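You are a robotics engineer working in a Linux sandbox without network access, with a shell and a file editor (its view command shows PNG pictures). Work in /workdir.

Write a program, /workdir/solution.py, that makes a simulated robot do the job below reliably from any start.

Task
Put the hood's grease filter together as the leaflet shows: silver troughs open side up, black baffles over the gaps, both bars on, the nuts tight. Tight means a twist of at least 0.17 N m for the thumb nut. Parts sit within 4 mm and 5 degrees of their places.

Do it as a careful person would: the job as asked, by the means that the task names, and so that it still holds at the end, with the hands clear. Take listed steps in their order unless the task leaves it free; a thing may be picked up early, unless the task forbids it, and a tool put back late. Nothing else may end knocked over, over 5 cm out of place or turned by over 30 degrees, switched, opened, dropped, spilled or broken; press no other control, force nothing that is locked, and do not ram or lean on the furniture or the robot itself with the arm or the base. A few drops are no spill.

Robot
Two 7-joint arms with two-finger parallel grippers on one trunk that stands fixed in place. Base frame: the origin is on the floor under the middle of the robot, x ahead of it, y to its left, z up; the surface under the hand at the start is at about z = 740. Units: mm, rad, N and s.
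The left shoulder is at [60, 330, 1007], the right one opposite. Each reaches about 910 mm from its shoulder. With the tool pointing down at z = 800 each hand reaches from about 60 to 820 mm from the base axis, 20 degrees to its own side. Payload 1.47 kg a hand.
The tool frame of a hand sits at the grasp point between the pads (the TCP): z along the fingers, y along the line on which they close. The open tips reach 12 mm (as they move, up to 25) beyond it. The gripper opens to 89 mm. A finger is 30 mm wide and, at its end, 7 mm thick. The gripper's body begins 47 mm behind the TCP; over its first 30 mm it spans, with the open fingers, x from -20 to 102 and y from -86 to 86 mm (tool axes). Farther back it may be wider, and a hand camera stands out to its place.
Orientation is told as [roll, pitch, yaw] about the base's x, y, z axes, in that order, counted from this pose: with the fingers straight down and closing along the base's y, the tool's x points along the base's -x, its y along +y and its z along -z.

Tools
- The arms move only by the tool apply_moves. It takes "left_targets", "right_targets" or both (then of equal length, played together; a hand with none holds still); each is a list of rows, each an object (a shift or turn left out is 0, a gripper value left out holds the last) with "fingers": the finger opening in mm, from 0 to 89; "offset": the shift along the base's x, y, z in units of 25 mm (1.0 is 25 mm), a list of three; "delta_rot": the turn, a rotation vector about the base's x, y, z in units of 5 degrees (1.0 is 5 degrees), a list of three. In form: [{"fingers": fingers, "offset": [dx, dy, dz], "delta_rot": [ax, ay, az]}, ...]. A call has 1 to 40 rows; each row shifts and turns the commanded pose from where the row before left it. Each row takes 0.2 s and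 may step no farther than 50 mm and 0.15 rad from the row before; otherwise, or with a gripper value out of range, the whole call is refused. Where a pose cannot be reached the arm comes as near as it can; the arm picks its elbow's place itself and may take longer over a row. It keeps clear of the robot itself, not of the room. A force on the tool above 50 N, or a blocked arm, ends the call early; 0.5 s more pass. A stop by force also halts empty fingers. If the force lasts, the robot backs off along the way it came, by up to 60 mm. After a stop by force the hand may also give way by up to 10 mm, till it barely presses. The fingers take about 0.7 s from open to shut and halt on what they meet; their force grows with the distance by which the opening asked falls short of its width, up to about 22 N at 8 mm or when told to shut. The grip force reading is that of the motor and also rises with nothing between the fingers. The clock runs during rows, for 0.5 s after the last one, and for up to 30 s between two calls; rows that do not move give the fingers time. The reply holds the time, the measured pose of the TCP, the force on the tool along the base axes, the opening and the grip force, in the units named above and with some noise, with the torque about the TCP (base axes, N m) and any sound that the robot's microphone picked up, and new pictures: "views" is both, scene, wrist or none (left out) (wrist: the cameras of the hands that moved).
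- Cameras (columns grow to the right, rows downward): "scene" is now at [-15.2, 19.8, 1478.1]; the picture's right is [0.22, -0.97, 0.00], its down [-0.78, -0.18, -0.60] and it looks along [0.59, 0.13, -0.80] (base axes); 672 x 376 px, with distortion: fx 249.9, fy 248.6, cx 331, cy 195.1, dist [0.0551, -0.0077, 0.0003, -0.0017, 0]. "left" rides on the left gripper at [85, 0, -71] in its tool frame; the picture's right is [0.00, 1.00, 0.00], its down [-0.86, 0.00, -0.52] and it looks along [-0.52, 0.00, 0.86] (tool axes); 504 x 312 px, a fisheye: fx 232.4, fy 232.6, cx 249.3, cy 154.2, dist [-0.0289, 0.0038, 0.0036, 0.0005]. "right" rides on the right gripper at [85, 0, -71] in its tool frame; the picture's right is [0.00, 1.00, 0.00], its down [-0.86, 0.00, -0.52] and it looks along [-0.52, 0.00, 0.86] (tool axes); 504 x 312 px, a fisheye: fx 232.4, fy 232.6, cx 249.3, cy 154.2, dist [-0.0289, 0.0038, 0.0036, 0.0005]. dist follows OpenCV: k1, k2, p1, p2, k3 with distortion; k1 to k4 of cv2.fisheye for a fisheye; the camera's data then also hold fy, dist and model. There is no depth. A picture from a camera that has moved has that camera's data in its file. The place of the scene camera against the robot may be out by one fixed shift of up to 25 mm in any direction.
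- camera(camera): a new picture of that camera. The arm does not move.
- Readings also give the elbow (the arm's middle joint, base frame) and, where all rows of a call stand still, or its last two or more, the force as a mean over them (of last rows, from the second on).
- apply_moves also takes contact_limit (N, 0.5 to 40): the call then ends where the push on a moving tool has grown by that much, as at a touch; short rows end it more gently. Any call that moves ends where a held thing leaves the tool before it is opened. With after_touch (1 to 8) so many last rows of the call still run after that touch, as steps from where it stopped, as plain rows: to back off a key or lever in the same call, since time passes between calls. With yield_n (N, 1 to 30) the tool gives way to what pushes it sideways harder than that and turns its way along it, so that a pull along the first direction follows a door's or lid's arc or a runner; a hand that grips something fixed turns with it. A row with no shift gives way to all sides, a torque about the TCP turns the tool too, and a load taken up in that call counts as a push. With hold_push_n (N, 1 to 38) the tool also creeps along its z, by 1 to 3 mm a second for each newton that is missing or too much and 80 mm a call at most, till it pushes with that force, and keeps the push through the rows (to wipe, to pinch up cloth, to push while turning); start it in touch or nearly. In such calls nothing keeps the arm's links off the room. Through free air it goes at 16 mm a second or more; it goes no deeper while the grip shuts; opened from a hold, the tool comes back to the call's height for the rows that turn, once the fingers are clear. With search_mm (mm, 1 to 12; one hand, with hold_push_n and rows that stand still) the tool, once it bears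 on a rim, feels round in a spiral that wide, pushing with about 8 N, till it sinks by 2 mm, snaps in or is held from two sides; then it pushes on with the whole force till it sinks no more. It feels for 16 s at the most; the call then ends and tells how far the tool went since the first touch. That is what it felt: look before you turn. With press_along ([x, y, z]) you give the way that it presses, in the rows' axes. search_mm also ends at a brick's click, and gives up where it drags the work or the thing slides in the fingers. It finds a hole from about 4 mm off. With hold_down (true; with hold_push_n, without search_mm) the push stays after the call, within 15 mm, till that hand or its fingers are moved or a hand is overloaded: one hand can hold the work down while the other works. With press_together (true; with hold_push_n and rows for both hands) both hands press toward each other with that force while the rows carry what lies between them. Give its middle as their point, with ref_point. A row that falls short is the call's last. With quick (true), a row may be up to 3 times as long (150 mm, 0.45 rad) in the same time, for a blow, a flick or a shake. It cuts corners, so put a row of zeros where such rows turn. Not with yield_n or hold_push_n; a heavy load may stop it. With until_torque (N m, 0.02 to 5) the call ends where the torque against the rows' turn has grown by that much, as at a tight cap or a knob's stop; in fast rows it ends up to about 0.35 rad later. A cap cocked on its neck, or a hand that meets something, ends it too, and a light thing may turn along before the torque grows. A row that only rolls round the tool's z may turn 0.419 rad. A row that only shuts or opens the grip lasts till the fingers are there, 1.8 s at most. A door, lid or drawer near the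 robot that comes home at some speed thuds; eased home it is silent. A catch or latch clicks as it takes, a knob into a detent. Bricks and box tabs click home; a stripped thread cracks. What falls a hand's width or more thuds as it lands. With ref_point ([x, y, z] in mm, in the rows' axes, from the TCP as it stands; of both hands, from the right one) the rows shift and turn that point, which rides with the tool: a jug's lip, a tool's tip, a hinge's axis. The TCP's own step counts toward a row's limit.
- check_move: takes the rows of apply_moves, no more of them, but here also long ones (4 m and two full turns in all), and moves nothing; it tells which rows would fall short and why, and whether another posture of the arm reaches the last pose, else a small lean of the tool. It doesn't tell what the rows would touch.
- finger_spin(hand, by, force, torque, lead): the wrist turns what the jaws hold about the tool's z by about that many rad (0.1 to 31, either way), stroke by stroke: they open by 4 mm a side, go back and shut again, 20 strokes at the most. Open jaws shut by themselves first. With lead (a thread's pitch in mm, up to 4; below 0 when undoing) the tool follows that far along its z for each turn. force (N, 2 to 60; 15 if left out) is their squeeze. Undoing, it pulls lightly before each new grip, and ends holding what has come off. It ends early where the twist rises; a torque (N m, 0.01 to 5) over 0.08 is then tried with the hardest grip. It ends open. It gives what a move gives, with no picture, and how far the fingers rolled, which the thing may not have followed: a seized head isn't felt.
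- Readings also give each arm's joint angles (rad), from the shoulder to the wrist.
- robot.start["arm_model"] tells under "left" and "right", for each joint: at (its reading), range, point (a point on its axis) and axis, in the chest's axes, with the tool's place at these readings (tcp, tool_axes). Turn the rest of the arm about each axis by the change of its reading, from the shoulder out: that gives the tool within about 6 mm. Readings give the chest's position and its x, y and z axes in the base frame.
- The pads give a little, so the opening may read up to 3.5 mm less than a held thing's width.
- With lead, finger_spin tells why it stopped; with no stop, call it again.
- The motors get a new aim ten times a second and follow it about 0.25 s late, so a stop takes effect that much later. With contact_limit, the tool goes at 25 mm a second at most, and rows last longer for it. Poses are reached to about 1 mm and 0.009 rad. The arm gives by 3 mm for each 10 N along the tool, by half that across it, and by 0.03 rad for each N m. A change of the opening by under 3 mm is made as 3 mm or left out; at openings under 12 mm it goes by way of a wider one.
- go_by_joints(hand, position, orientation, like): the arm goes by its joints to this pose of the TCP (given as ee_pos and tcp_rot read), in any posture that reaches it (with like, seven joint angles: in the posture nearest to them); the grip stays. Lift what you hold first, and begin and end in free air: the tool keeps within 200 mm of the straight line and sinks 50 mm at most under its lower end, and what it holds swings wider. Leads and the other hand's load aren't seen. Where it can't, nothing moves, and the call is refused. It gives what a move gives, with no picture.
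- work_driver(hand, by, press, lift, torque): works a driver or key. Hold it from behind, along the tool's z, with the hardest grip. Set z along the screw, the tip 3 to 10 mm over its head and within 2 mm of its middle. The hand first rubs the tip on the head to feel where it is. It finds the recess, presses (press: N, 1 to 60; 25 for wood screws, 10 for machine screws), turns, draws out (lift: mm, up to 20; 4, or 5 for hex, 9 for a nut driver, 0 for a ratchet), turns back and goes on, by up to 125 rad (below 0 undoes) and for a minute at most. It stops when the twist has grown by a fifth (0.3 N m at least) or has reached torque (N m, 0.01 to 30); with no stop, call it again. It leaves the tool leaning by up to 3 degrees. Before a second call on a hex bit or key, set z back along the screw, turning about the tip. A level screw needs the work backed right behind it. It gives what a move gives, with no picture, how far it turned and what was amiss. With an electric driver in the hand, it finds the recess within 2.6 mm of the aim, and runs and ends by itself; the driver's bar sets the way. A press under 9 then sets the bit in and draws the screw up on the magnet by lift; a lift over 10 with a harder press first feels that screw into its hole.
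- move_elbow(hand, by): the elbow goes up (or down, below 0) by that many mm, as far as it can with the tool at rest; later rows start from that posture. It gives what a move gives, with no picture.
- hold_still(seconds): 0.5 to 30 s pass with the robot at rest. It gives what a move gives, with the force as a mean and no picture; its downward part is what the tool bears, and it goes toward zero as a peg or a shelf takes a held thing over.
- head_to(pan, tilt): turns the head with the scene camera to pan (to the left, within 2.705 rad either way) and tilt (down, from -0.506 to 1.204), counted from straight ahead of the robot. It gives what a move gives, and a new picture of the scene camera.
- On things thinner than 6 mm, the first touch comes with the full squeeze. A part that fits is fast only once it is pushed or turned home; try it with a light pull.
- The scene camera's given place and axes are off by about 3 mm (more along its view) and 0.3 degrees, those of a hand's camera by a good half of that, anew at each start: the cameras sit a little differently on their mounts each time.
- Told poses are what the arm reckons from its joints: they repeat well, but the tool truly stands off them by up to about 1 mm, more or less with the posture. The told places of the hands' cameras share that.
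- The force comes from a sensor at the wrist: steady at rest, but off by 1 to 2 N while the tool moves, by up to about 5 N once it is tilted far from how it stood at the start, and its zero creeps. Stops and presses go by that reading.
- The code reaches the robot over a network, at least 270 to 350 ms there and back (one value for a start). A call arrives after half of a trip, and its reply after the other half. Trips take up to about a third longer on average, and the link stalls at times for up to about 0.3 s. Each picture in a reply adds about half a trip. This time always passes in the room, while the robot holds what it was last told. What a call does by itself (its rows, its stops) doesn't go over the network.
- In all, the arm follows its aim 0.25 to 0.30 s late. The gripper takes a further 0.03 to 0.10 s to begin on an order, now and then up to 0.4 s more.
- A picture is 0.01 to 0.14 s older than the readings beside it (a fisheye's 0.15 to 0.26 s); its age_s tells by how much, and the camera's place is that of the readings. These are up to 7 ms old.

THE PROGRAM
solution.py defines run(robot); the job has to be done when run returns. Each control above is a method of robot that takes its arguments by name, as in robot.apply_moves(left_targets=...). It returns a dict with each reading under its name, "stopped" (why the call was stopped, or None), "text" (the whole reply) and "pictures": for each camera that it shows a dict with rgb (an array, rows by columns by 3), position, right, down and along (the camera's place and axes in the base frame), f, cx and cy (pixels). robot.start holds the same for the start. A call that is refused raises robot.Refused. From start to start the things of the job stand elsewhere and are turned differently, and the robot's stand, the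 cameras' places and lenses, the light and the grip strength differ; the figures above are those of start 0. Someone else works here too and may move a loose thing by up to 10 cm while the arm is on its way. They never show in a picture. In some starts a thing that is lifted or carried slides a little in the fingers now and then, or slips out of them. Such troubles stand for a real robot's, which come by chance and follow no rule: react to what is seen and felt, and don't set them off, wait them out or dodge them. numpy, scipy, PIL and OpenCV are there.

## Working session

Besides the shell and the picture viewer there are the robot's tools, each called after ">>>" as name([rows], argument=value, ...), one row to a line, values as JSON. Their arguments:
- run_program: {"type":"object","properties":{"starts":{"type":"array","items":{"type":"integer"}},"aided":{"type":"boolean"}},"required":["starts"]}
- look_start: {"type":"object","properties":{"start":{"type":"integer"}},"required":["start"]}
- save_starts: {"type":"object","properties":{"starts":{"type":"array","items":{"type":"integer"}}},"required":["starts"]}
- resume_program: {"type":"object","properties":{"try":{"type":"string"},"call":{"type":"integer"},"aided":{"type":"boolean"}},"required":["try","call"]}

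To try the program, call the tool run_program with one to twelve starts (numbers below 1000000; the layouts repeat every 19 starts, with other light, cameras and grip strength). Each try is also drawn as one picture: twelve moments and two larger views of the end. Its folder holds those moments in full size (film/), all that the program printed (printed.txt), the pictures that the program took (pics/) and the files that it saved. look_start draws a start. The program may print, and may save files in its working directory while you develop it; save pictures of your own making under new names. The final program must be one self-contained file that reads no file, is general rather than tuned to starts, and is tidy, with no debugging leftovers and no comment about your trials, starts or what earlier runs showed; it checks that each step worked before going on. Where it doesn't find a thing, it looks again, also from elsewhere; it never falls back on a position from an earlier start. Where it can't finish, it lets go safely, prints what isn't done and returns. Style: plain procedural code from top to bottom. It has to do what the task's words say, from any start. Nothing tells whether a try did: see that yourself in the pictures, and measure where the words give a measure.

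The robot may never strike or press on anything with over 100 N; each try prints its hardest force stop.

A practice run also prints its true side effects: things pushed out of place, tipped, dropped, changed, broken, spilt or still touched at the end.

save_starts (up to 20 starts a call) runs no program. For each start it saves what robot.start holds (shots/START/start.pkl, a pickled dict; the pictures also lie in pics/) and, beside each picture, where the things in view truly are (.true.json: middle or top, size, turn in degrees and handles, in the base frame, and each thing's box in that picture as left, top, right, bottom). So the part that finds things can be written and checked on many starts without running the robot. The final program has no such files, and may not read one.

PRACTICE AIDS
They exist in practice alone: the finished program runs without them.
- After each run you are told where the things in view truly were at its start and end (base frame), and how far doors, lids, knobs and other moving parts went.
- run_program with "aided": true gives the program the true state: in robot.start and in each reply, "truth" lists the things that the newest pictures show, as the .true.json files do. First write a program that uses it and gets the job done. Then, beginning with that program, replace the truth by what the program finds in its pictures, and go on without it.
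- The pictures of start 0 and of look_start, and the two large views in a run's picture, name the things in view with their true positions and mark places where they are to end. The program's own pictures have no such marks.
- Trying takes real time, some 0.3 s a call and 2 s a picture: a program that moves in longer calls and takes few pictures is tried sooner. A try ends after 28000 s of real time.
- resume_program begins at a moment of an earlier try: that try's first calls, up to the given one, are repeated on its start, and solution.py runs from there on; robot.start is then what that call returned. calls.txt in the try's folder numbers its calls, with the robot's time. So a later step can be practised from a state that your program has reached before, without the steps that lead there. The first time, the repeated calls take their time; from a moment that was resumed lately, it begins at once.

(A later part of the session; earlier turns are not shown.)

View /workdir/tmp/a.png

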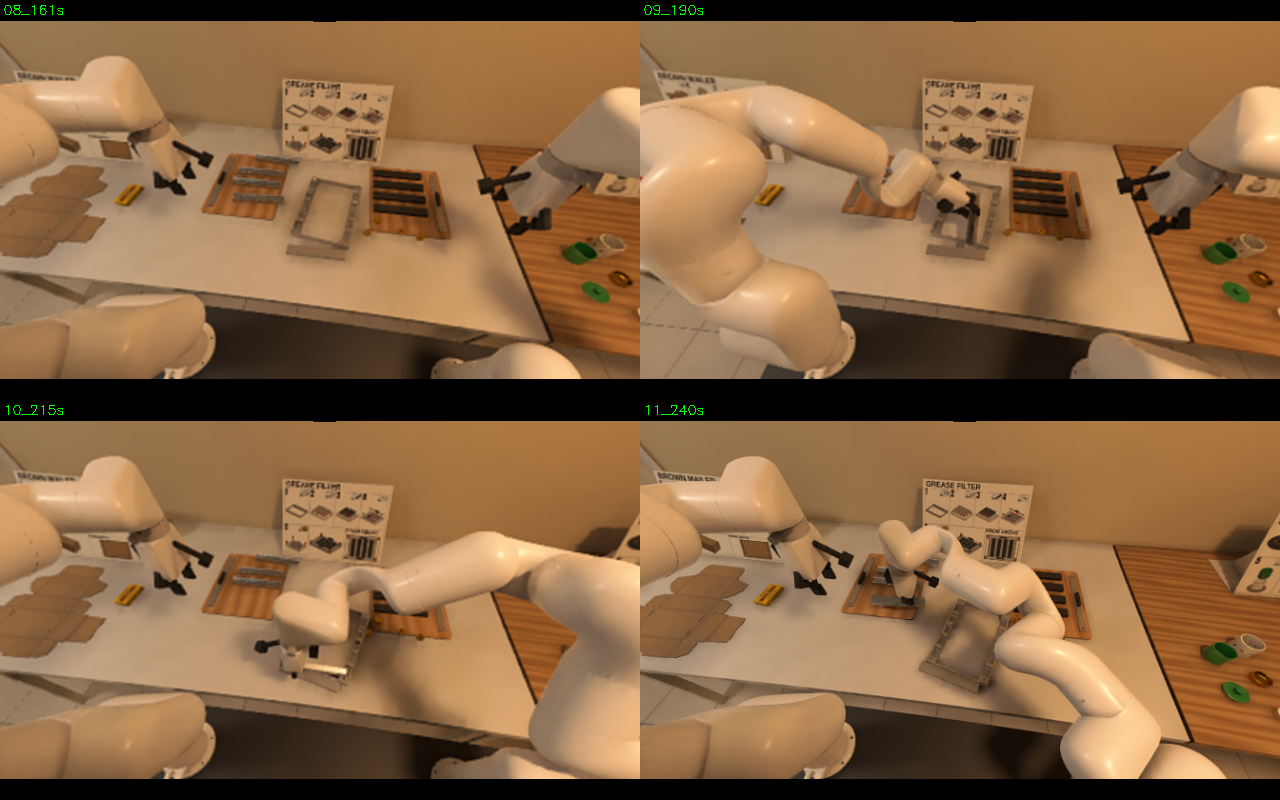

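```bash
cd /workdir && ls && wc -l src/* && cat final.sh build.sh ed.py
```

```text
__pycache__
aid.py
an10.py
an11.py
an12.py
an13.py
an14.py
an15.py
an4.py
an8.py
an9.py
build.sh
calib_dims.py
cam.py
crop.py
dbg.py
dev.py
ds.py
ed.py
ends.py
exp1.py
exp10.py
exp11.py
exp12.py
exp13.py
exp14.py
exp15.py
exp16.py
exp17.py
exp2.py
exp3.py
exp4.py
exp5.py
exp6.py
exp7.py
exp8.py
exp9.py
final.sh
lib0.py
list_truth.py
mont.py
pics
rep.py
runs
shots
solution.py
src
start0
sv.py
t1.py
t10.py
t11.py
t12.py
t13.py
t14.py
t15.py
t16.py
t17.py
t18.py
t19.py
t2.py
t20.py
t21.py
t22.py
t23.py
t24.py
t25.py
t26.py
t27.py
t28.py
t29.py
t3.py
t30.py
t4.py
t5.py
t6.py
t7.py
t8.py
t9.py
tap2.py
tapstat.py
tmp
up.py
   81 src/10_base.py
  170 src/20_models.py
   67 src/30_pictures.py
  120 src/40_fit.py
  188 src/50_search.py
  236 src/60_arm.py
  195 src/70_know.py
  283 src/80_grip.py
  310 src/90_job.py
 1650 total
#!/bin/bash
# the finished program: no debugging lines, no aids
cd /workdir; cat src/*.py | grep -v '#DBG' > solution.py; python3 -m py_compile solution.py && ! grep -n -i "dbg\|truth\|open(" solution.py
#!/bin/bash
cd /workdir; cat src/*.py "$@" > solution.py; python3 -m py_compile solution.py
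def sub(f,a,b,n=1):
    f='/workdir/src/'+[x for x in __import__('os').listdir('/workdir/src') if x.startswith(str(f))][0] if isinstance(f,int) else f
    s=open(f).read(); assert a in s,(f,a); assert n==0 or s.count(a)==1,(f,a,s.count(a)); open(f,'w').write(s.replace(a,b))
```

```bash
cd /workdir && cat src/10* src/20* src/30*
```

```text
"""Assemble the grease filter: five troughs, four baffles, two clamp bars, four thumb nuts.

Lengths are in mm and poses are 4x4 matrices in the base frame. A part's own frame has its
origin in the middle of its underside, x along its length and z up.
"""
from copy import copy
from itertools import islice
from types import SimpleNamespace

import cv2
import numpy as np
from scipy import fft
from scipy.spatial.transform import Rotation

TABLE = 740.0
BOARD = 8.0
EASY_REACH, FULL_REACH = 630, 641
STRAIGHT_ELBOW = 0.45
SIDE = {"left": 1, "right": -1}
OTHER = {"left": "right", "right": "left"}
UP = np.array([0.0, 0.0, 1.0])
FINGERS_DOWN = np.diag([-1.0, 1.0, -1.0, 1.0])
SIGNS = ((1, 1), (1, -1), (-1, 1), (-1, -1))


class Setback(Exception):
    """A step went wrong."""


# ---------------------------------------------------------------- poses

def shift(x=0.0, y=0.0, z=0.0):
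    pose = np.eye(4)
    pose[:3, 3] = x, y, z
    return pose


def turn(x=0.0, y=0.0, z=0.0):
    """The turn by a rotation vector given in degrees."""
    pose = np.eye(4)
    pose[:3, :3] = Rotation.from_rotvec([x, y, z], degrees=True).as_matrix()
    return pose


def nudge(six):
    return shift(*six[:3]) @ turn(*six[3:])


def inverse(pose):
    return np.linalg.inv(pose)


def carry(pose, points):
    return np.asarray(points, float) @ pose[:3, :3].T + pose[:3, 3]


def turn_of(pose):
    return Rotation.from_matrix(pose[:3, :3]).as_rotvec(degrees=True)


def yaw_of(pose):
    return np.degrees(np.arctan2(pose[1, 0], pose[0, 0]))


def tilt_of(pose):
    return np.degrees(np.arccos(np.clip(pose[2, 2], -1, 1)))


def level(pose, z=TABLE):
    return shift(pose[0, 3], pose[1, 3], z) @ turn(z=yaw_of(pose))


def unit(vectors):
    return vectors / (np.linalg.norm(vectors, axis=-1, keepdims=True) + 1e-12)


def apart(a, b):
    """The level distance between two poses."""
    return float(np.linalg.norm(a[:2, 3] - b[:2, 3]))


# ---------------------------------------------------------------- shapes of the parts

def line(start, end, spacing=5.0):
    """Points on a straight edge, each with its direction."""
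    start, end = np.array(start, float), np.array(end, float)
    length = np.linalg.norm(end - start)
    count = max(2, round(length / spacing))
    along = 0.5 + ((np.arange(count) + 0.5) / count - 0.5) * (1 - 1 / length)
    return np.hstack([start + along[:, None] * (end - start), np.tile((end - start) / length, (count, 1))])


def ring(x, y, z, radius, count):
    angle = (np.arange(count) + 0.25) * 2 * np.pi / count
    c, s, zero = np.cos(angle), np.sin(angle), np.zeros(count)
    return np.stack([x + radius * c, y + radius * s, z + zero, -s, c, zero], 1)


def shape(size, edges, boxes):
    """A part that is symmetric in x and y, from the edges and solid boxes of one quarter."""
    edges, boxes = np.vstack(edges), np.array(boxes, float)
    mirrored = [np.sort(boxes * (a, b, 1), axis=1) for a, b in SIGNS]
    for quarter in mirrored:
        for axis in (0, 1):
            middle = boxes[:, 0, axis] == 0
            quarter[middle, :, axis] = boxes[middle, 1, axis][:, None] * (-1, 1)
    return SimpleNamespace(size=np.array(size, float), boxes=np.unique(np.vstack(mirrored), axis=0),
                           edges=np.vstack([edges * (a, b, 1, a, b, 1) for a, b in SIGNS]))


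def frame_shape():
    rim, block, ledge, tooth = 23, 24, 3.9, 22
    edges = [line((0, y, z), (112, y, z), 7) for y, z in ((100, rim), (96, rim), (96, ledge), (72, ledge), (100, 0))]
    edges += [line((x, 0, z), (x, 70, z), 7) for x, z in ((135, rim), (130.3, rim), (130.3, 0), (135, 0))]
    edges += [line((112, y, block), (135, y, block)) for y in (70, 100)]
    edges += [line((x, 70, z), (x, 97, z)) for x, z in ((112, block), (135, block), (112, ledge))]
    edges += [line((x, y, ledge), (x, y, block), 7) for x, y in ((112, 70), (135, 100))]
    boxes = [((0, 96, 0), (135, 100, rim)), ((130.3, 0, 0), (135, 100, rim)),
             ((112, 70, 0), (135, 100, block)), ((0, 72, 0), (135, 100, ledge)), ((121, 82.5, 0), (126, 87.5, 38))]
    for x in (24, 72):
        for half, z in ((6.1, tooth), (8, ledge)):
            edges += [line((x + s * half, 77.1, z), (x + s * half, 95.5, z)) for s in (1, -1)]
            edges += [line((x - half, 77.1, z), (x + half, 77.1, z))]
        boxes += [((x - 6.1, 77.1, 0), (x + 6.1, 95.5, tooth)), ((x - 8, 77.1, 0), (x + 8, 95.5, 14))]
    return shape((270, 200, 24), edges, boxes)


def trough_shape():
    edges = [line((0, y, z), (95, y, z), step) for y, z, step in ((14.5, 15.6, 6), (15.2, 0.9, 6), (12.6, 1.6, 9))]
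    edges += [line((95, y, 1), (95, y, 15.6), 4) for y in (13, 15)] + [line((95, 0, 2.1), (95, 13, 2.1), 1.6)]
    return shape((190, 30, 16), edges, [((0, 13, 0), (95, 15, 15.5)), ((0, 0, 0), (95, 15, 1.5))])


def baffle_shape():
    edges = [line((0, y, z), (95, y, z), 6) for y, z in ((15.2, -0.3), (15.1, 13.8))]
    edges += [line((95, 15, 1), (95, 15, 13.7), 4), line((95, 0, 13.7), (95, 15, 13.7), 2)]
    return shape((190, 30, 14), edges, [((0, 13, 0), (95, 15, 13.7)), ((0, 0, 12), (95, 15, 13.7))])


def sidelong_shape():
    """A trough or baffle that stands on one of its walls."""
    edges = [line((0, 7.2, z), (95, 7.2, z), 6) for z in (0, 30)]
    edges += [line((95, 7.2, 1), (95, 7.2, 30), 6), line((95, 0, 30), (95, 7.2, 30), 1.2)]
    return shape((190, 14.4, 30), edges, [((0, 0, 0), (95, 7.2, 30))])


def bar_shape():
    edges = [line((0, 11.1, 5), (131, 11.1, 5), 6), line((134, 0, 5), (134, 9, 5), 2.5), ring(123.5, 0, 5, 3.15, 5),
             line((0, 11.1, 0), (131, 11.1, 0), 12), line((0, 5.4, 20.6), (28, 5.4, 20.6), 6),
             line((0, 5.8, 5), (28, 5.8, 5), 6), line((29.6, 0, 6.5), (29.6, 4.5, 6.5), 2),
             line((29.2, 0, 20.6), (29.2, 4.5, 20.6), 2), line((29.3, 5.3, 6), (29.3, 5.3, 19), 4)]
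    return shape((268, 22, 22), edges, [((0, 0, 0), (134, 11.1, 5)), ((0, 0, 0), (29.2, 5.3, 20.6))])


SHAPES = {"frame": frame_shape(), "trough": trough_shape(), "baffle": baffle_shape(), "sidelong": sidelong_shape(),
          "bar": bar_shape(), "nut": shape((25, 25, 15), [ring(0, 0, 15, 12.5, 4)],
                                            [((0, 0, 0), (x, y, 15)) for x, y in ((12.4, 5), (9.5, 9.5), (5, 12.4))])}
NUT_MIDDLE = 9.4
BODY = np.vstack([np.mgrid[-20:102:5j, -86:86:7j, -90:-47:2j].reshape(3, -1).T,
                  ring(0, 0, -170, 70, 12)[:, :3], ring(0, 0, -247, 80, 12)[:, :3]])
PLACES = {"trough": [shift(x, 0, 4) @ turn(z=90) for x in (-96, -48, 0, 48, 96)],
          "baffle": [shift(x, 0, 10) @ turn(z=90) for x in (-72, -24, 24, 72)],
          "bar": [shift(0, y, 24) for y in (-85, 85)],
          "nut": [shift(123.5 * a, 85 * b, 29) for a, b in SIGNS]}


def thing(kind, pose, score=1.0, boxes=None, form=None):
    """Something on the table, with the boxes that it fills in its own frame.

    Its form is the shape that it shows as it lies: upside down, a baffle has that of a trough and the reverse."""
    return SimpleNamespace(kind=kind, form=form or kind, pose=pose, score=score, flat=False,
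                           boxes=SHAPES[form or kind].boxes if boxes is None else np.array(boxes))


def blocked(points, eye, boxes):
    """Which points are hidden from the eye by one of the boxes."""
    way = eye - points
    way = np.where(np.abs(way) < 1e-9, 1e-9, way)[:, None]
    a, b = (boxes[:, 0] + 0.05 - points[:, None]) / way, (boxes[:, 1] - 0.05 - points[:, None]) / way
    enter, leave = np.minimum(a, b).max(2), np.maximum(a, b).min(2)
    return ((enter < leave) & (leave > 0) & (enter < 1)).any(1)


def nut_edges(eye):
    """The outline of a nut and the mouth of its hole, as they show from the eye."""
    bearing = np.arctan2(eye[1], eye[0])
    edges = [ring(0, 0, 15 if eye[2] > 7 else 0, 2.9, 10)] if abs(eye[2] - 7) > 0.2 * np.linalg.norm(eye) else []
    for radius, low, high, count in ((12.4, 5, 13.8, 28), (7.2, 0, 5, 12)):
        for z, facing in ((low, eye[2] < low), (high, eye[2] > high)):
            rim = ring(0, 0, z, radius, count)
            edges.append(rim[facing | (rim[:, :2] @ eye[:2] > radius ** 2)])
        spread = np.arccos(min(1.0, radius / (np.hypot(*eye[:2]) + 1e-9)))
        for angle in (bearing + spread, bearing - spread) if spread > 0.8 else ():
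            x, y = radius * np.cos(angle), radius * np.sin(angle)
            edges.append(line((x, y, low), (x, y, high), 2))
    edges = np.vstack(edges)
    steps = edges[:, None, :3] + unit(eye - edges[:, :3])[:, None] * np.arange(1, 30, 1.5)[:, None]
    inside = (np.hypot(steps[..., 0], steps[..., 1]) < 12.1) & (np.abs(steps[..., 2] - NUT_MIDDLE) < 4.3)
    return edges[~inside.any(1)]


def edges_from(kind, eye):
    if kind == "nut":
        return nut_edges(eye)
    model = SHAPES[kind]
    return model.edges[~blocked(model.edges[:, :3], eye, model.boxes)]


def fingertip(opening):
    """How far the fingertips reach beyond the tool's grasp point."""
    return float(np.interp(opening, (0, 10, 20, 30, 38, 45, 60, 75, 89),
                           (24.4, 25, 25.4, 25.2, 24.6, 23.6, 21.1, 17.4, 12.4)))


def finger_hulls(opening):
    """Corner points, in the tool's frame, of the convex pieces of both fingers."""
    y, z = opening / 2, fingertip(opening)
    pieces = ((15, ((y, z), (y + 7, z), (y, z - 12), (y + 9, z - 12))),
              (15, ((y, z - 12), (y + 12.5, z - 12), (y, z - 52), (y + 14, z - 52))),
              (12, ((y + 2, z - 48), (y + 17, z - 44), (y + 41, z - 72), (y + 2, z - 72))))
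    return [np.array([(x, side * v, w) for x in (-half, half) for v, w in outline])
            for side in (1, -1) for half, outline in pieces]


def gripper_points(opening):
    """Points on the fingers, the body and the wrist, in the tool's frame."""
    y, z = opening / 2, fingertip(opening)
    outline = [(y + out, z - back) for back in (0, 4) for out in (0, 3.5, 7)]
    outline += [(y + out, z - back) for back in (8, 12, 16, 21, 27, 35, 44) for out in (0, 6.5, 13)]
    outline += [(y + 17, z - 44), (y + 30, z - 60)]
    fingers = [(x, side * v, w) for x in np.linspace(-15, 15, 7) for v, w in outline for side in (1, -1)]
    return np.vstack([fingers, BODY])


def spine(kind, pose, short=0.0):
    """Points along the middle of a part, up to so far short of its ends."""
    half = 0.0 if kind == "nut" else SHAPES[kind].size[0] / 2 - short
    return carry(pose, [(x, 0, 10) for x in np.linspace(-half, half, 25)])


def clearance(points, things, least=20.0):
    """The least distance from the points to any of the things, counted up to the given one."""
    for other in things:
        local = carry(inverse(other.pose), points)
        near = (local > other.boxes.min((0, 1)) - least) & (local < other.boxes.max((0, 1)) + least)
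        local = local[near.all(1), None]
        outside = np.maximum(np.maximum(other.boxes[:, 0] - local, local - other.boxes[:, 1]), 0)
        least = np.linalg.norm(outside, axis=2).min(initial=least)
    return least


# ---------------------------------------------------------------- pictures of the hand cameras

MOUNT = shift(85, 0, -71) @ turn(y=-31.1) @ turn(z=90)


def pixels(view, points):
    """Fisheye projection of points in the camera's frame."""
    x, y, z = np.moveaxis(points, -1, 0)
    radius = np.hypot(x, y) + 1e-9
    angle = np.arctan2(radius, z)
    k, a2 = view.dist, np.minimum(angle, 1.4) ** 2
    scale = angle * (1 + a2 * (k[0] + a2 * (k[1] + a2 * (k[2] + a2 * k[3])))) / radius
    return np.stack([x * scale, y * scale], -1) * view.focal + view.centre


def project(view, points):
    return pixels(view, carry(inverse(view.camera), points))


def sample(image, places, mode=cv2.INTER_LINEAR):
    places = places.astype(np.float32)
    return cv2.remap(image, places[..., 0], places[..., 1], mode, borderMode=cv2.BORDER_REPLICATE)


def in_sight(view, places):
    return sample(view.open, places[None], cv2.INTER_NEAREST)[0] > 0


def make_view(picture, opening, mount_error, white=0.0):
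    """A picture with its camera's pose, its tool's pose and the mask of what the gripper leaves open."""
    told = np.eye(4)
    told[:3] = np.stack([picture[key] for key in ("right", "down", "along", "position")], 1)
    told[:3, :3] = Rotation.from_matrix(told[:3, :3]).as_matrix()
    rgb = np.asarray(picture["rgb"])
    view = SimpleNamespace(told=told, camera=told @ mount_error, tool=told @ inverse(MOUNT), dist=picture["dist"],
                           focal=np.array([picture["f"], picture["fy"]]),
                           centre=np.array([picture["cx"], picture["cy"]]), faint=0.02,
                           log=cv2.GaussianBlur(np.log(rgb.astype(np.float32) + 20), (0, 0), 0.6) - white)
    view.rgb = rgb  #DBG
    height, width = rgb.shape[:2]
    rows, columns = np.mgrid[:height, :width]
    shut = (np.hypot(columns - width / 2, rows - height / 2) > width / 2 - 4) | (rows > height - 20)
    shut = shut.astype(np.uint8)
    shut[[0, -1]] = shut[:, [0, -1]] = 1
    for hull in finger_hulls(opening):
        outline = pixels(view, carry(inverse(MOUNT @ mount_error), hull))
        cv2.fillConvexPoly(shut, cv2.convexHull(np.round(outline).astype(np.int32)), 1)
    view.open = 1 - cv2.dilate(shut, np.ones((7, 7), np.uint8))
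    return view


def white_of(views):
    """The camera's colour cast, from the bright and least coloured parts of its pictures."""
    shades = np.vstack([view.log[view.open > 0][::20] for view in views])
    shades = shades[shades[:, 0] > np.median(shades[:, 0])]
    shades = shades - shades[:, 1:2]
    return np.median(shades[shades[:, 0] <= np.median(shades[:, 0])], 0)


def wood_of(log):
    return log[..., 0] - log[..., 1]


def brass_of(log):
    return log[..., 1] - log[..., 2] - 1.6 * wood_of(log)
```

```bash
cd /workdir && cat src/40* src/50*
```

```text
# ---------------------------------------------------------------- fitting a shape to the edges in pictures

def visible_edges(view, kind, pose, others):
    """The part's edge points that this view shows, and where in the picture."""
    edges = edges_from(kind, (inverse(pose) @ view.camera)[:3, 3])
    points = carry(pose, edges[:, :3])
    places = project(view, points)
    keep = in_sight(view, places)
    for other in others:
        if keep.any() and apart(other.pose, pose) < 300:
            local = inverse(other.pose)
            keep[keep] = ~blocked(carry(local, points[keep]), (local @ view.camera)[:3, 3], other.boxes)
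    return edges[keep], places[keep]


def edge_profiles(view, kind, pose, others, reach):
    """Across each visible edge point: the picture's edges nearby, and how the point moves with the pose."""
    edges, places = visible_edges(view, kind, pose, others)
    if len(edges) < 4:
        return None
    points = edges[:, :3]
    to_camera = inverse(view.camera) @ pose
    slopes = np.stack([pixels(view, carry(to_camera, points + step)) - places for step in 0.1 * np.eye(3)], -1) / 0.1
    along = unit(np.einsum("nij,nj->ni", slopes, edges[:, 3:]))
    across = along[:, ::-1] * (1, -1)
    pull = np.einsum("ni,nij->nj", across, slopes)
    steps = np.arange(-reach - 1, reach + 1.1, 0.5)
    strip = sum(sample(view.log, places[:, None] + steps[:, None] * across[:, None] + k * along[:, None],
                       cv2.INTER_CUBIC) for k in (-3, -1.5, 0, 1.5, 3)) / 5
    contrast = np.sqrt(((strip[:, 2:] - strip[:, :-2]) ** 2).mean(2))
    before, middle, after = contrast[:, :-2], contrast[:, 1:-1], contrast[:, 2:]
    peak = (middle > before) & (middle >= after)
    offset = steps[2:-2] + peak * 0.25 * (before - after) / np.minimum(before - 2 * middle + after, -1e-9)
    return SimpleNamespace(offset=offset, strength=peak * middle ** 2 / (middle ** 2 + view.faint ** 2),
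                           motion=np.hstack([pull, np.radians(np.cross(points, pull))]))


def all_profiles(views, kind, pose, others, reach):
    found = [p for p in (edge_profiles(view, kind, pose, others, reach) for view in views) if p]
    if not found:
        return None
    return SimpleNamespace(**{key: np.vstack([vars(p)[key] for p in found]) for key in vars(found[0])})


def attraction(profiles, moved, blur):
    """For each edge point: how far off the picture's edge lies, its weight, and how well they agree."""
    miss = profiles.offset - moved[:, None]
    match = profiles.strength * np.exp(-miss ** 2 / (2 * blur ** 2))
    total = match.sum(1)
    return (match * miss).sum(1) / (total + 1e-9), total / (total + 0.15), match.max(1)


def best_jump(profiles, freedom, reach):
    """The change of pose, among many tried, that lays the most edge points on edges."""
    blur = np.exp(-np.arange(-8, 9) ** 2 / (2 * 2.6 ** 2)).astype(np.float32)
    table = cv2.filter2D(profiles.strength.astype(np.float32), -1, blur[None], borderType=cv2.BORDER_CONSTANT)
    table = np.pad(np.minimum(table, 1), ((0, 0), (1, 1)), constant_values=0.15)
    random = np.random.default_rng(0)
    rows = np.arange(0, len(table), 1 + len(table) // 500)
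    best = np.zeros((1, 6))
    for spread in (1.0, 0.5, 0.25, 0.12):
        scatter = random.normal(size=(800, 6)) * freedom * spread
        tries = np.vstack([best, np.repeat(best, 800 // len(best), 0) + scatter])
        columns = np.clip(np.round(2 * (tries @ profiles.motion[rows].T + reach) + 1), 0, table.shape[1] - 1)
        merit = table[rows, columns.astype(int)].mean(1) - 0.003 * ((tries / freedom) ** 2).sum(1)
        best = tries[np.argsort(-merit)[:8]]
    return best[0]


def fit(kind, pose, views, freedom, others=(), reach=10):
    """The pose near the given one that matches the pictures best, with the share of edges that agree.

    freedom gives the expected error along and about the part's own axes (mm, degrees)."""
    freedom = np.maximum(np.array(freedom, float), 1e-4)
    profiles = all_profiles(views, kind, pose, others, reach)
    if profiles is None:
        return pose, 0.0
    change = best_jump(profiles, freedom, reach)
    for blurs in ((1.6, 1.6, 1.2, 1.2), (1.0, 1.0, 0.8, 0.8)):
        profiles = all_profiles(views, kind, pose @ nudge(change), others, 4)
        if profiles is None:
            return pose, 0.0
        step = np.zeros(6)
        for blur in blurs:
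            miss, weight, _ = attraction(profiles, profiles.motion @ step, blur)
            weighted = profiles.motion.T * weight * min(1.0, 60 / len(weight))
            step += np.linalg.solve(weighted @ profiles.motion + np.diag(freedom ** -2),
                                    weighted @ miss - (change + step) / freedom ** 2)
        change = change + step
    return pose @ nudge(change), float(attraction(profiles, profiles.motion @ step, 1.0)[2].mean())


def best_fit(kind, starts, views, freedom, others=(), reach=10):
    return max((fit(kind, start, views, freedom, others, reach) for start in starts), key=lambda result: result[1])


def calibrate(views, frame):
    """How the camera sits on its mount, from views of the frame with the wrist turned differently."""
    freedom = np.array([5, 5, 0.1, 0.05, 0.05, 2] + [2.5, 2.5, 3] + [0.17] * 3)
    seen = [fit("frame", frame, [view], (4, 4, 3, 0, 0, 0.7), reach=14)[0] for view in views]
    matrix = np.vstack([np.hstack([frame[:3, :2], -view.told[:3, :3]]) for view in views])
    first = np.linalg.lstsq(matrix, np.hstack([(pose - frame)[:3, 3] for pose in seen]), rcond=None)[0]
    change = np.r_[first[:2], 0, 0, 0, np.median([yaw_of(inverse(frame) @ pose) for pose in seen]), first[2:], 0, 0, 0]
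    for blur in (2, 1.5, 1.2, 1, 1, 0.8):
        pose = frame @ nudge(change[:6])
        matrix, pull = np.diag(freedom ** -2), -change / freedom ** 2
        for view in views:
            view.camera = view.told @ nudge(change[6:])
            profiles = edge_profiles(view, "frame", pose, (), 5)
            local = inverse(pose) @ view.camera
            as_frame = [local @ nudge(-0.01 * step) @ inverse(local) for step in np.eye(6)]
            as_frame = np.array([np.r_[m[:3, 3], turn_of(m)] / 0.01 for m in as_frame])
            motion = np.hstack([profiles.motion, profiles.motion @ as_frame.T])
            miss, weight, _ = attraction(profiles, np.zeros(len(motion)), blur)
            matrix += 0.2 * (motion.T * weight) @ motion
            pull += 0.2 * (motion.T * weight) @ miss
        change += np.linalg.solve(matrix, pull)
    return nudge(change[6:]), frame @ nudge(change[:6])


# ---------------------------------------------------------------- searching pictures for the parts

CELL = 2.0


def grid_of(x_range, y_range):
    return np.dstack(np.meshgrid(np.arange(*x_range, CELL), np.arange(*y_range, CELL), indexing="ij"))


def overhead(views, grid, z):
    """The views laid onto a level plane: colour, and edges as complex numbers of twice their direction."""
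    points = np.dstack([grid, np.full(grid.shape[:2], z)])
    edges, colour, total = 0, 0, 1e-6
    for view in views:
        places, distance = project(view, points), np.linalg.norm(points - view.camera[:3, 3], axis=2)
        weight = sample(view.open, places, cv2.INTER_NEAREST) * (250 * (view.camera[2, 3] - z) / distance ** 2) ** 2
        image = sample(view.log, places)
        along = cv2.Sobel(image, -1, 1, 0, scale=0.25) - 1j * cv2.Sobel(image, -1, 0, 1, scale=0.25)
        edges = edges + weight * (along ** 2).mean(2) / ((abs(along) ** 2).mean(2) + 0.04 ** 2)
        colour, total = colour + weight[..., None] * image, total + weight
    return SimpleNamespace(grid=grid, z=z, edges=edges / (total + 0.03), seen=total > 0.03,
                           log=colour / total[..., None])


def peaks(merit, spacing, least, count):
    """The cells of the best local maxima."""
    merit = merit.astype(np.float32)
    cells = np.argwhere((merit >= cv2.dilate(merit, np.ones((spacing, spacing), np.uint8))) & (merit > least))
    return sorted(map(tuple, cells), key=lambda cell: -merit[cell])[:count]


def sweep(maps, kind, height, count):
    """The poses at which the part's edges of this height lie best on the edges of the maps."""
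    edges = SHAPES[kind].edges
    edges = edges[(np.abs(edges[:, 2] - height) < 1.5) & (edges[:, 5] == 0)]
    rows, columns = maps[0].edges.shape
    size = [fft.next_fast_len(n + 90) for n in (rows, columns)]
    spectra = [fft.fft2(cv2.GaussianBlur(m.edges.real, (0, 0), 0.7) + 1j * cv2.GaussianBlur(m.edges.imag, (0, 0), 0.7),
                        size).astype(np.complex64) for m in maps]
    best, choice = np.zeros((rows, columns)), np.zeros((rows, columns, 2))
    for yaw in np.arange(0, 180, 2.0):
        spin = np.exp(1j * np.radians(yaw))
        points = (edges[:, 0] + 1j * edges[:, 1]) * spin / CELL
        stencil = np.zeros(size, np.complex64)
        np.add.at(stencil, (np.round(points.real).astype(int), np.round(points.imag).astype(int)),
                  ((edges[:, 3] + 1j * edges[:, 4]) * spin) ** 2 / len(edges))
        stencil = fft.fft2(stencil).conj()
        for plane, spectrum in zip(maps, spectra):
            merit = fft.ifft2(spectrum * stencil).real[:rows, :columns]
            choice[merit > best] = yaw, plane.z - height
            best = np.maximum(best, merit)
    return [(best[cell], shift(*maps[0].grid[cell], choice[cell][1]) @ turn(z=choice[cell][0]))
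            for cell in peaks(best, 9, 0.15, count)]


def nearest(views, pose, count):
    return sorted(views, key=lambda view: apart(view.camera, pose))[:count]


def colours(views, pose, points):
    """The logarithms of red, green and blue at those points of a part that the views show."""
    found = []
    for view in views:
        places = project(view, carry(pose, points))
        found.append(sample(view.log, places[None])[0][in_sight(view, places)])
    return np.vstack(found)


def finish(views, kind, pose):
    """How far a long part's surface looks like wood, and how bright it is against its surroundings."""
    length, width = SHAPES[kind].size[:2] / 2
    top = {"trough": 7, "baffle": 14, "bar": 5}[kind]
    start = 40 if kind == "bar" else 0
    inside = colours(views, pose, np.vstack([line((a * start, 5 * b, top), (a * (length - 18), 5 * b, top))[:, :3]
                                             for a, b in SIGNS]))
    around = colours(views, pose, np.vstack([line((0, b * (width + 15), 0), (a * length, b * (width + 15), 0))[:, :3]
                                             for a, b in SIGNS]))
    if min(len(inside), len(around)) < 10:
        return 1.0, 0.0
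    return np.median(wood_of(inside)), np.median(inside[:, 0]) - np.percentile(around[:, 0], 70)


def footprint(part, margin=0.0):
    """The outline of a part from above."""
    length, width, height = SHAPES[part.form].size
    corners = carry(part.pose, [(a * (length / 2 + margin), b * (width / 2 + margin), z)
                                for a, b in SIGNS for z in (0, height)])
    return cv2.convexHull(corners[:, :2].astype(np.float32))


def overlap(a, b, margin=0.0):
    return cv2.intersectConvexConvex(footprint(a, margin), footprint(b))[0] > 0


def identify(views, pose, freedom, others=()):
    """The trough or baffle near this pose: the black one shows its back and the silver one its inside."""
    fits = {kind: fit(kind, pose, views, freedom, others) for kind in ("trough", "baffle")}
    form = max(fits, key=lambda kind: fits[kind][1])
    wood, brightness = finish(views, form, fits[form][0])
    kind = "trough" if brightness + 2 * (fits["trough"][1] - fits["baffle"][1]) > -0.7 else "baffle"
    return thing(kind, fits[kind][0], fits[kind][1] * (wood < 0.1))


def long_parts(views, maps):
    """Everything in the maps that may be a trough, a baffle or a bar."""
    found = []
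    for merit, pose in sweep(maps[1:], "baffle", 14, 60):
        part = identify(nearest(views, pose, 4), pose, (5, 2, 4, 6, 1.5, 1))
        part.score += merit - 0.6
        found.append(part)
    for merit, pose in sweep(maps[:-1], "bar", 5, 12):
        near = nearest(views, pose, 4)
        pose, score = fit("bar", pose, near, (5, 2, 4, 2, 1, 1))
        found.append(thing("bar", pose, (score + merit - 0.6) * (finish(near, "bar", pose)[0] < 0.1)))
    return found


def brass_spots(maps):
    """Everything in the maps that may be a nut."""
    brass = np.array([cv2.blur(brass_of(m.log) * m.seen, (7, 7)) for m in maps])
    return [thing("nut", shift(*maps[0].grid[cell], maps[brass[(..., *cell)].argmax()].z - NUT_MIDDLE),
                  min(3 * brass.max(0)[cell], 0.9)) for cell in peaks(brass.max(0), 11, 0.1, 25)]


def nut_middle(views, guess):
    """The point near the guess at which all views show a disc of brass, and how full that disc is."""
    points = np.stack(np.meshgrid(*[np.arange(-15.0, 16)] * 3), -1).reshape(31, -1, 3) + guess
    total = 0
    for view in views:
        radius = view.focal[0] * 11.5 / np.linalg.norm(view.camera[:3, 3] - guess)
        half = int(radius) + 1
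        disc = (np.hypot(*np.mgrid[-half:half + 1, -half:half + 1]) < radius).astype(np.float32)
        brass = np.clip(brass_of(view.log) / 0.15, 0, 1) * view.open
        total = total + sample(cv2.filter2D(brass, -1, disc / disc.sum()), project(view, points))
    weight = np.maximum(total - 0.93 * total.max(), 1e-9)
    return (points * weight[..., None]).sum((0, 1)) / weight.sum(), total.max() / len(views)


def fit_nut(views, middle):
    """The pose of a nut that may stand, lean or lie in any direction."""
    starts = [shift(*middle) @ turn(z=360 * k / count) @ turn(y=tilt) @ shift(z=-NUT_MIDDLE)
              for tilt, count in ((0, 1), (25, 6), (48, 10), (90, 14), (140, 6), (180, 1)) for k in range(count)]
    pose = best_fit("nut", starts, views, (1, 1, 1, 12, 12, 0), reach=7)[0]
    return fit("nut", pose, views, (1, 1, 1, 4, 4, 0), reach=5)[0]


def find_leaflet(views):
    """The leaflet leans back behind the work; it stands where the views agree on its print."""
    across = np.arange(-450, 550, 3.0)
    sheet = np.concatenate(np.meshgrid(0.0, across, np.arange(0, 240, 3.0)), 1).transpose(0, 2, 1)
    best = (0.0, shift(1100, 0, TABLE))
    for x in range(700, 1000, 5):
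        prints, masks = [], []
        for view in views:
            places = project(view, carry(shift(x, 0, TABLE) @ turn(y=30), sheet))
            grey = sample(view.log, places).mean(2)
            masks.append(cv2.erode(sample(view.open, places, cv2.INTER_NEAREST), np.ones((7, 7))))
            prints.append((cv2.GaussianBlur(grey, (0, 0), 1) - cv2.GaussianBlur(grey, (0, 0), 4)) * masks[-1])
        power = np.square(prints).sum(0)
        shared, whole = (np.convolve(a.sum(1), np.ones(140), "same")
                         for a in (np.sum(prints, 0) ** 2 - power, power * (np.sum(masks, 0) - 1.0)))
        top = shared >= shared.max() - 0.01 * abs(shared.max())
        agreement = shared.max() / (whole[top].mean() + 1e-9)
        if agreement > best[0]:
            best = agreement, shift(x, across[top].mean(), TABLE)
    return thing("leaflet", best[1] @ turn(y=30), best[0], [((-3, -225, -20), (300, 225, 330))])


def find_boards(ground):
    """The wooden boards on which the parts lie."""
    wood = ((wood_of(ground.log) > 0.15) & (brass_of(ground.log) < 0.08) & ground.seen).astype(np.uint8)
    for operation, size in ((cv2.MORPH_OPEN, 3), (cv2.MORPH_CLOSE, 25), (cv2.MORPH_OPEN, 61)):
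        wood = cv2.morphologyEx(wood, operation, cv2.getStructuringElement(cv2.MORPH_ELLIPSE, (size, size)))
    boards = []
    for outline in cv2.findContours(wood, cv2.RETR_EXTERNAL, cv2.CHAIN_APPROX_NONE)[0]:
        points = ground.grid[outline[:, 0, 1], outline[:, 0, 0]]
        middle, (length, width), yaw = cv2.minAreaRect(points.astype(np.float32))
        boards.append(thing("board", shift(*middle, TABLE) @ turn(z=yaw),
                            boxes=[((-length / 2, -width / 2, 0), (length / 2, width / 2, BOARD))]))
    return boards


def bare_spots(ground, margin):
    """The points of the map around which the table top is plain."""
    plain = ground.seen & (np.abs(wood_of(ground.log)) < 0.12) & (cv2.blur(np.abs(ground.edges), (3, 3)) < 0.28)
    return cv2.distanceTransform(np.pad(plain, 1).astype(np.uint8), cv2.DIST_L2, 5)[1:-1, 1:-1] * CELL > margin
```

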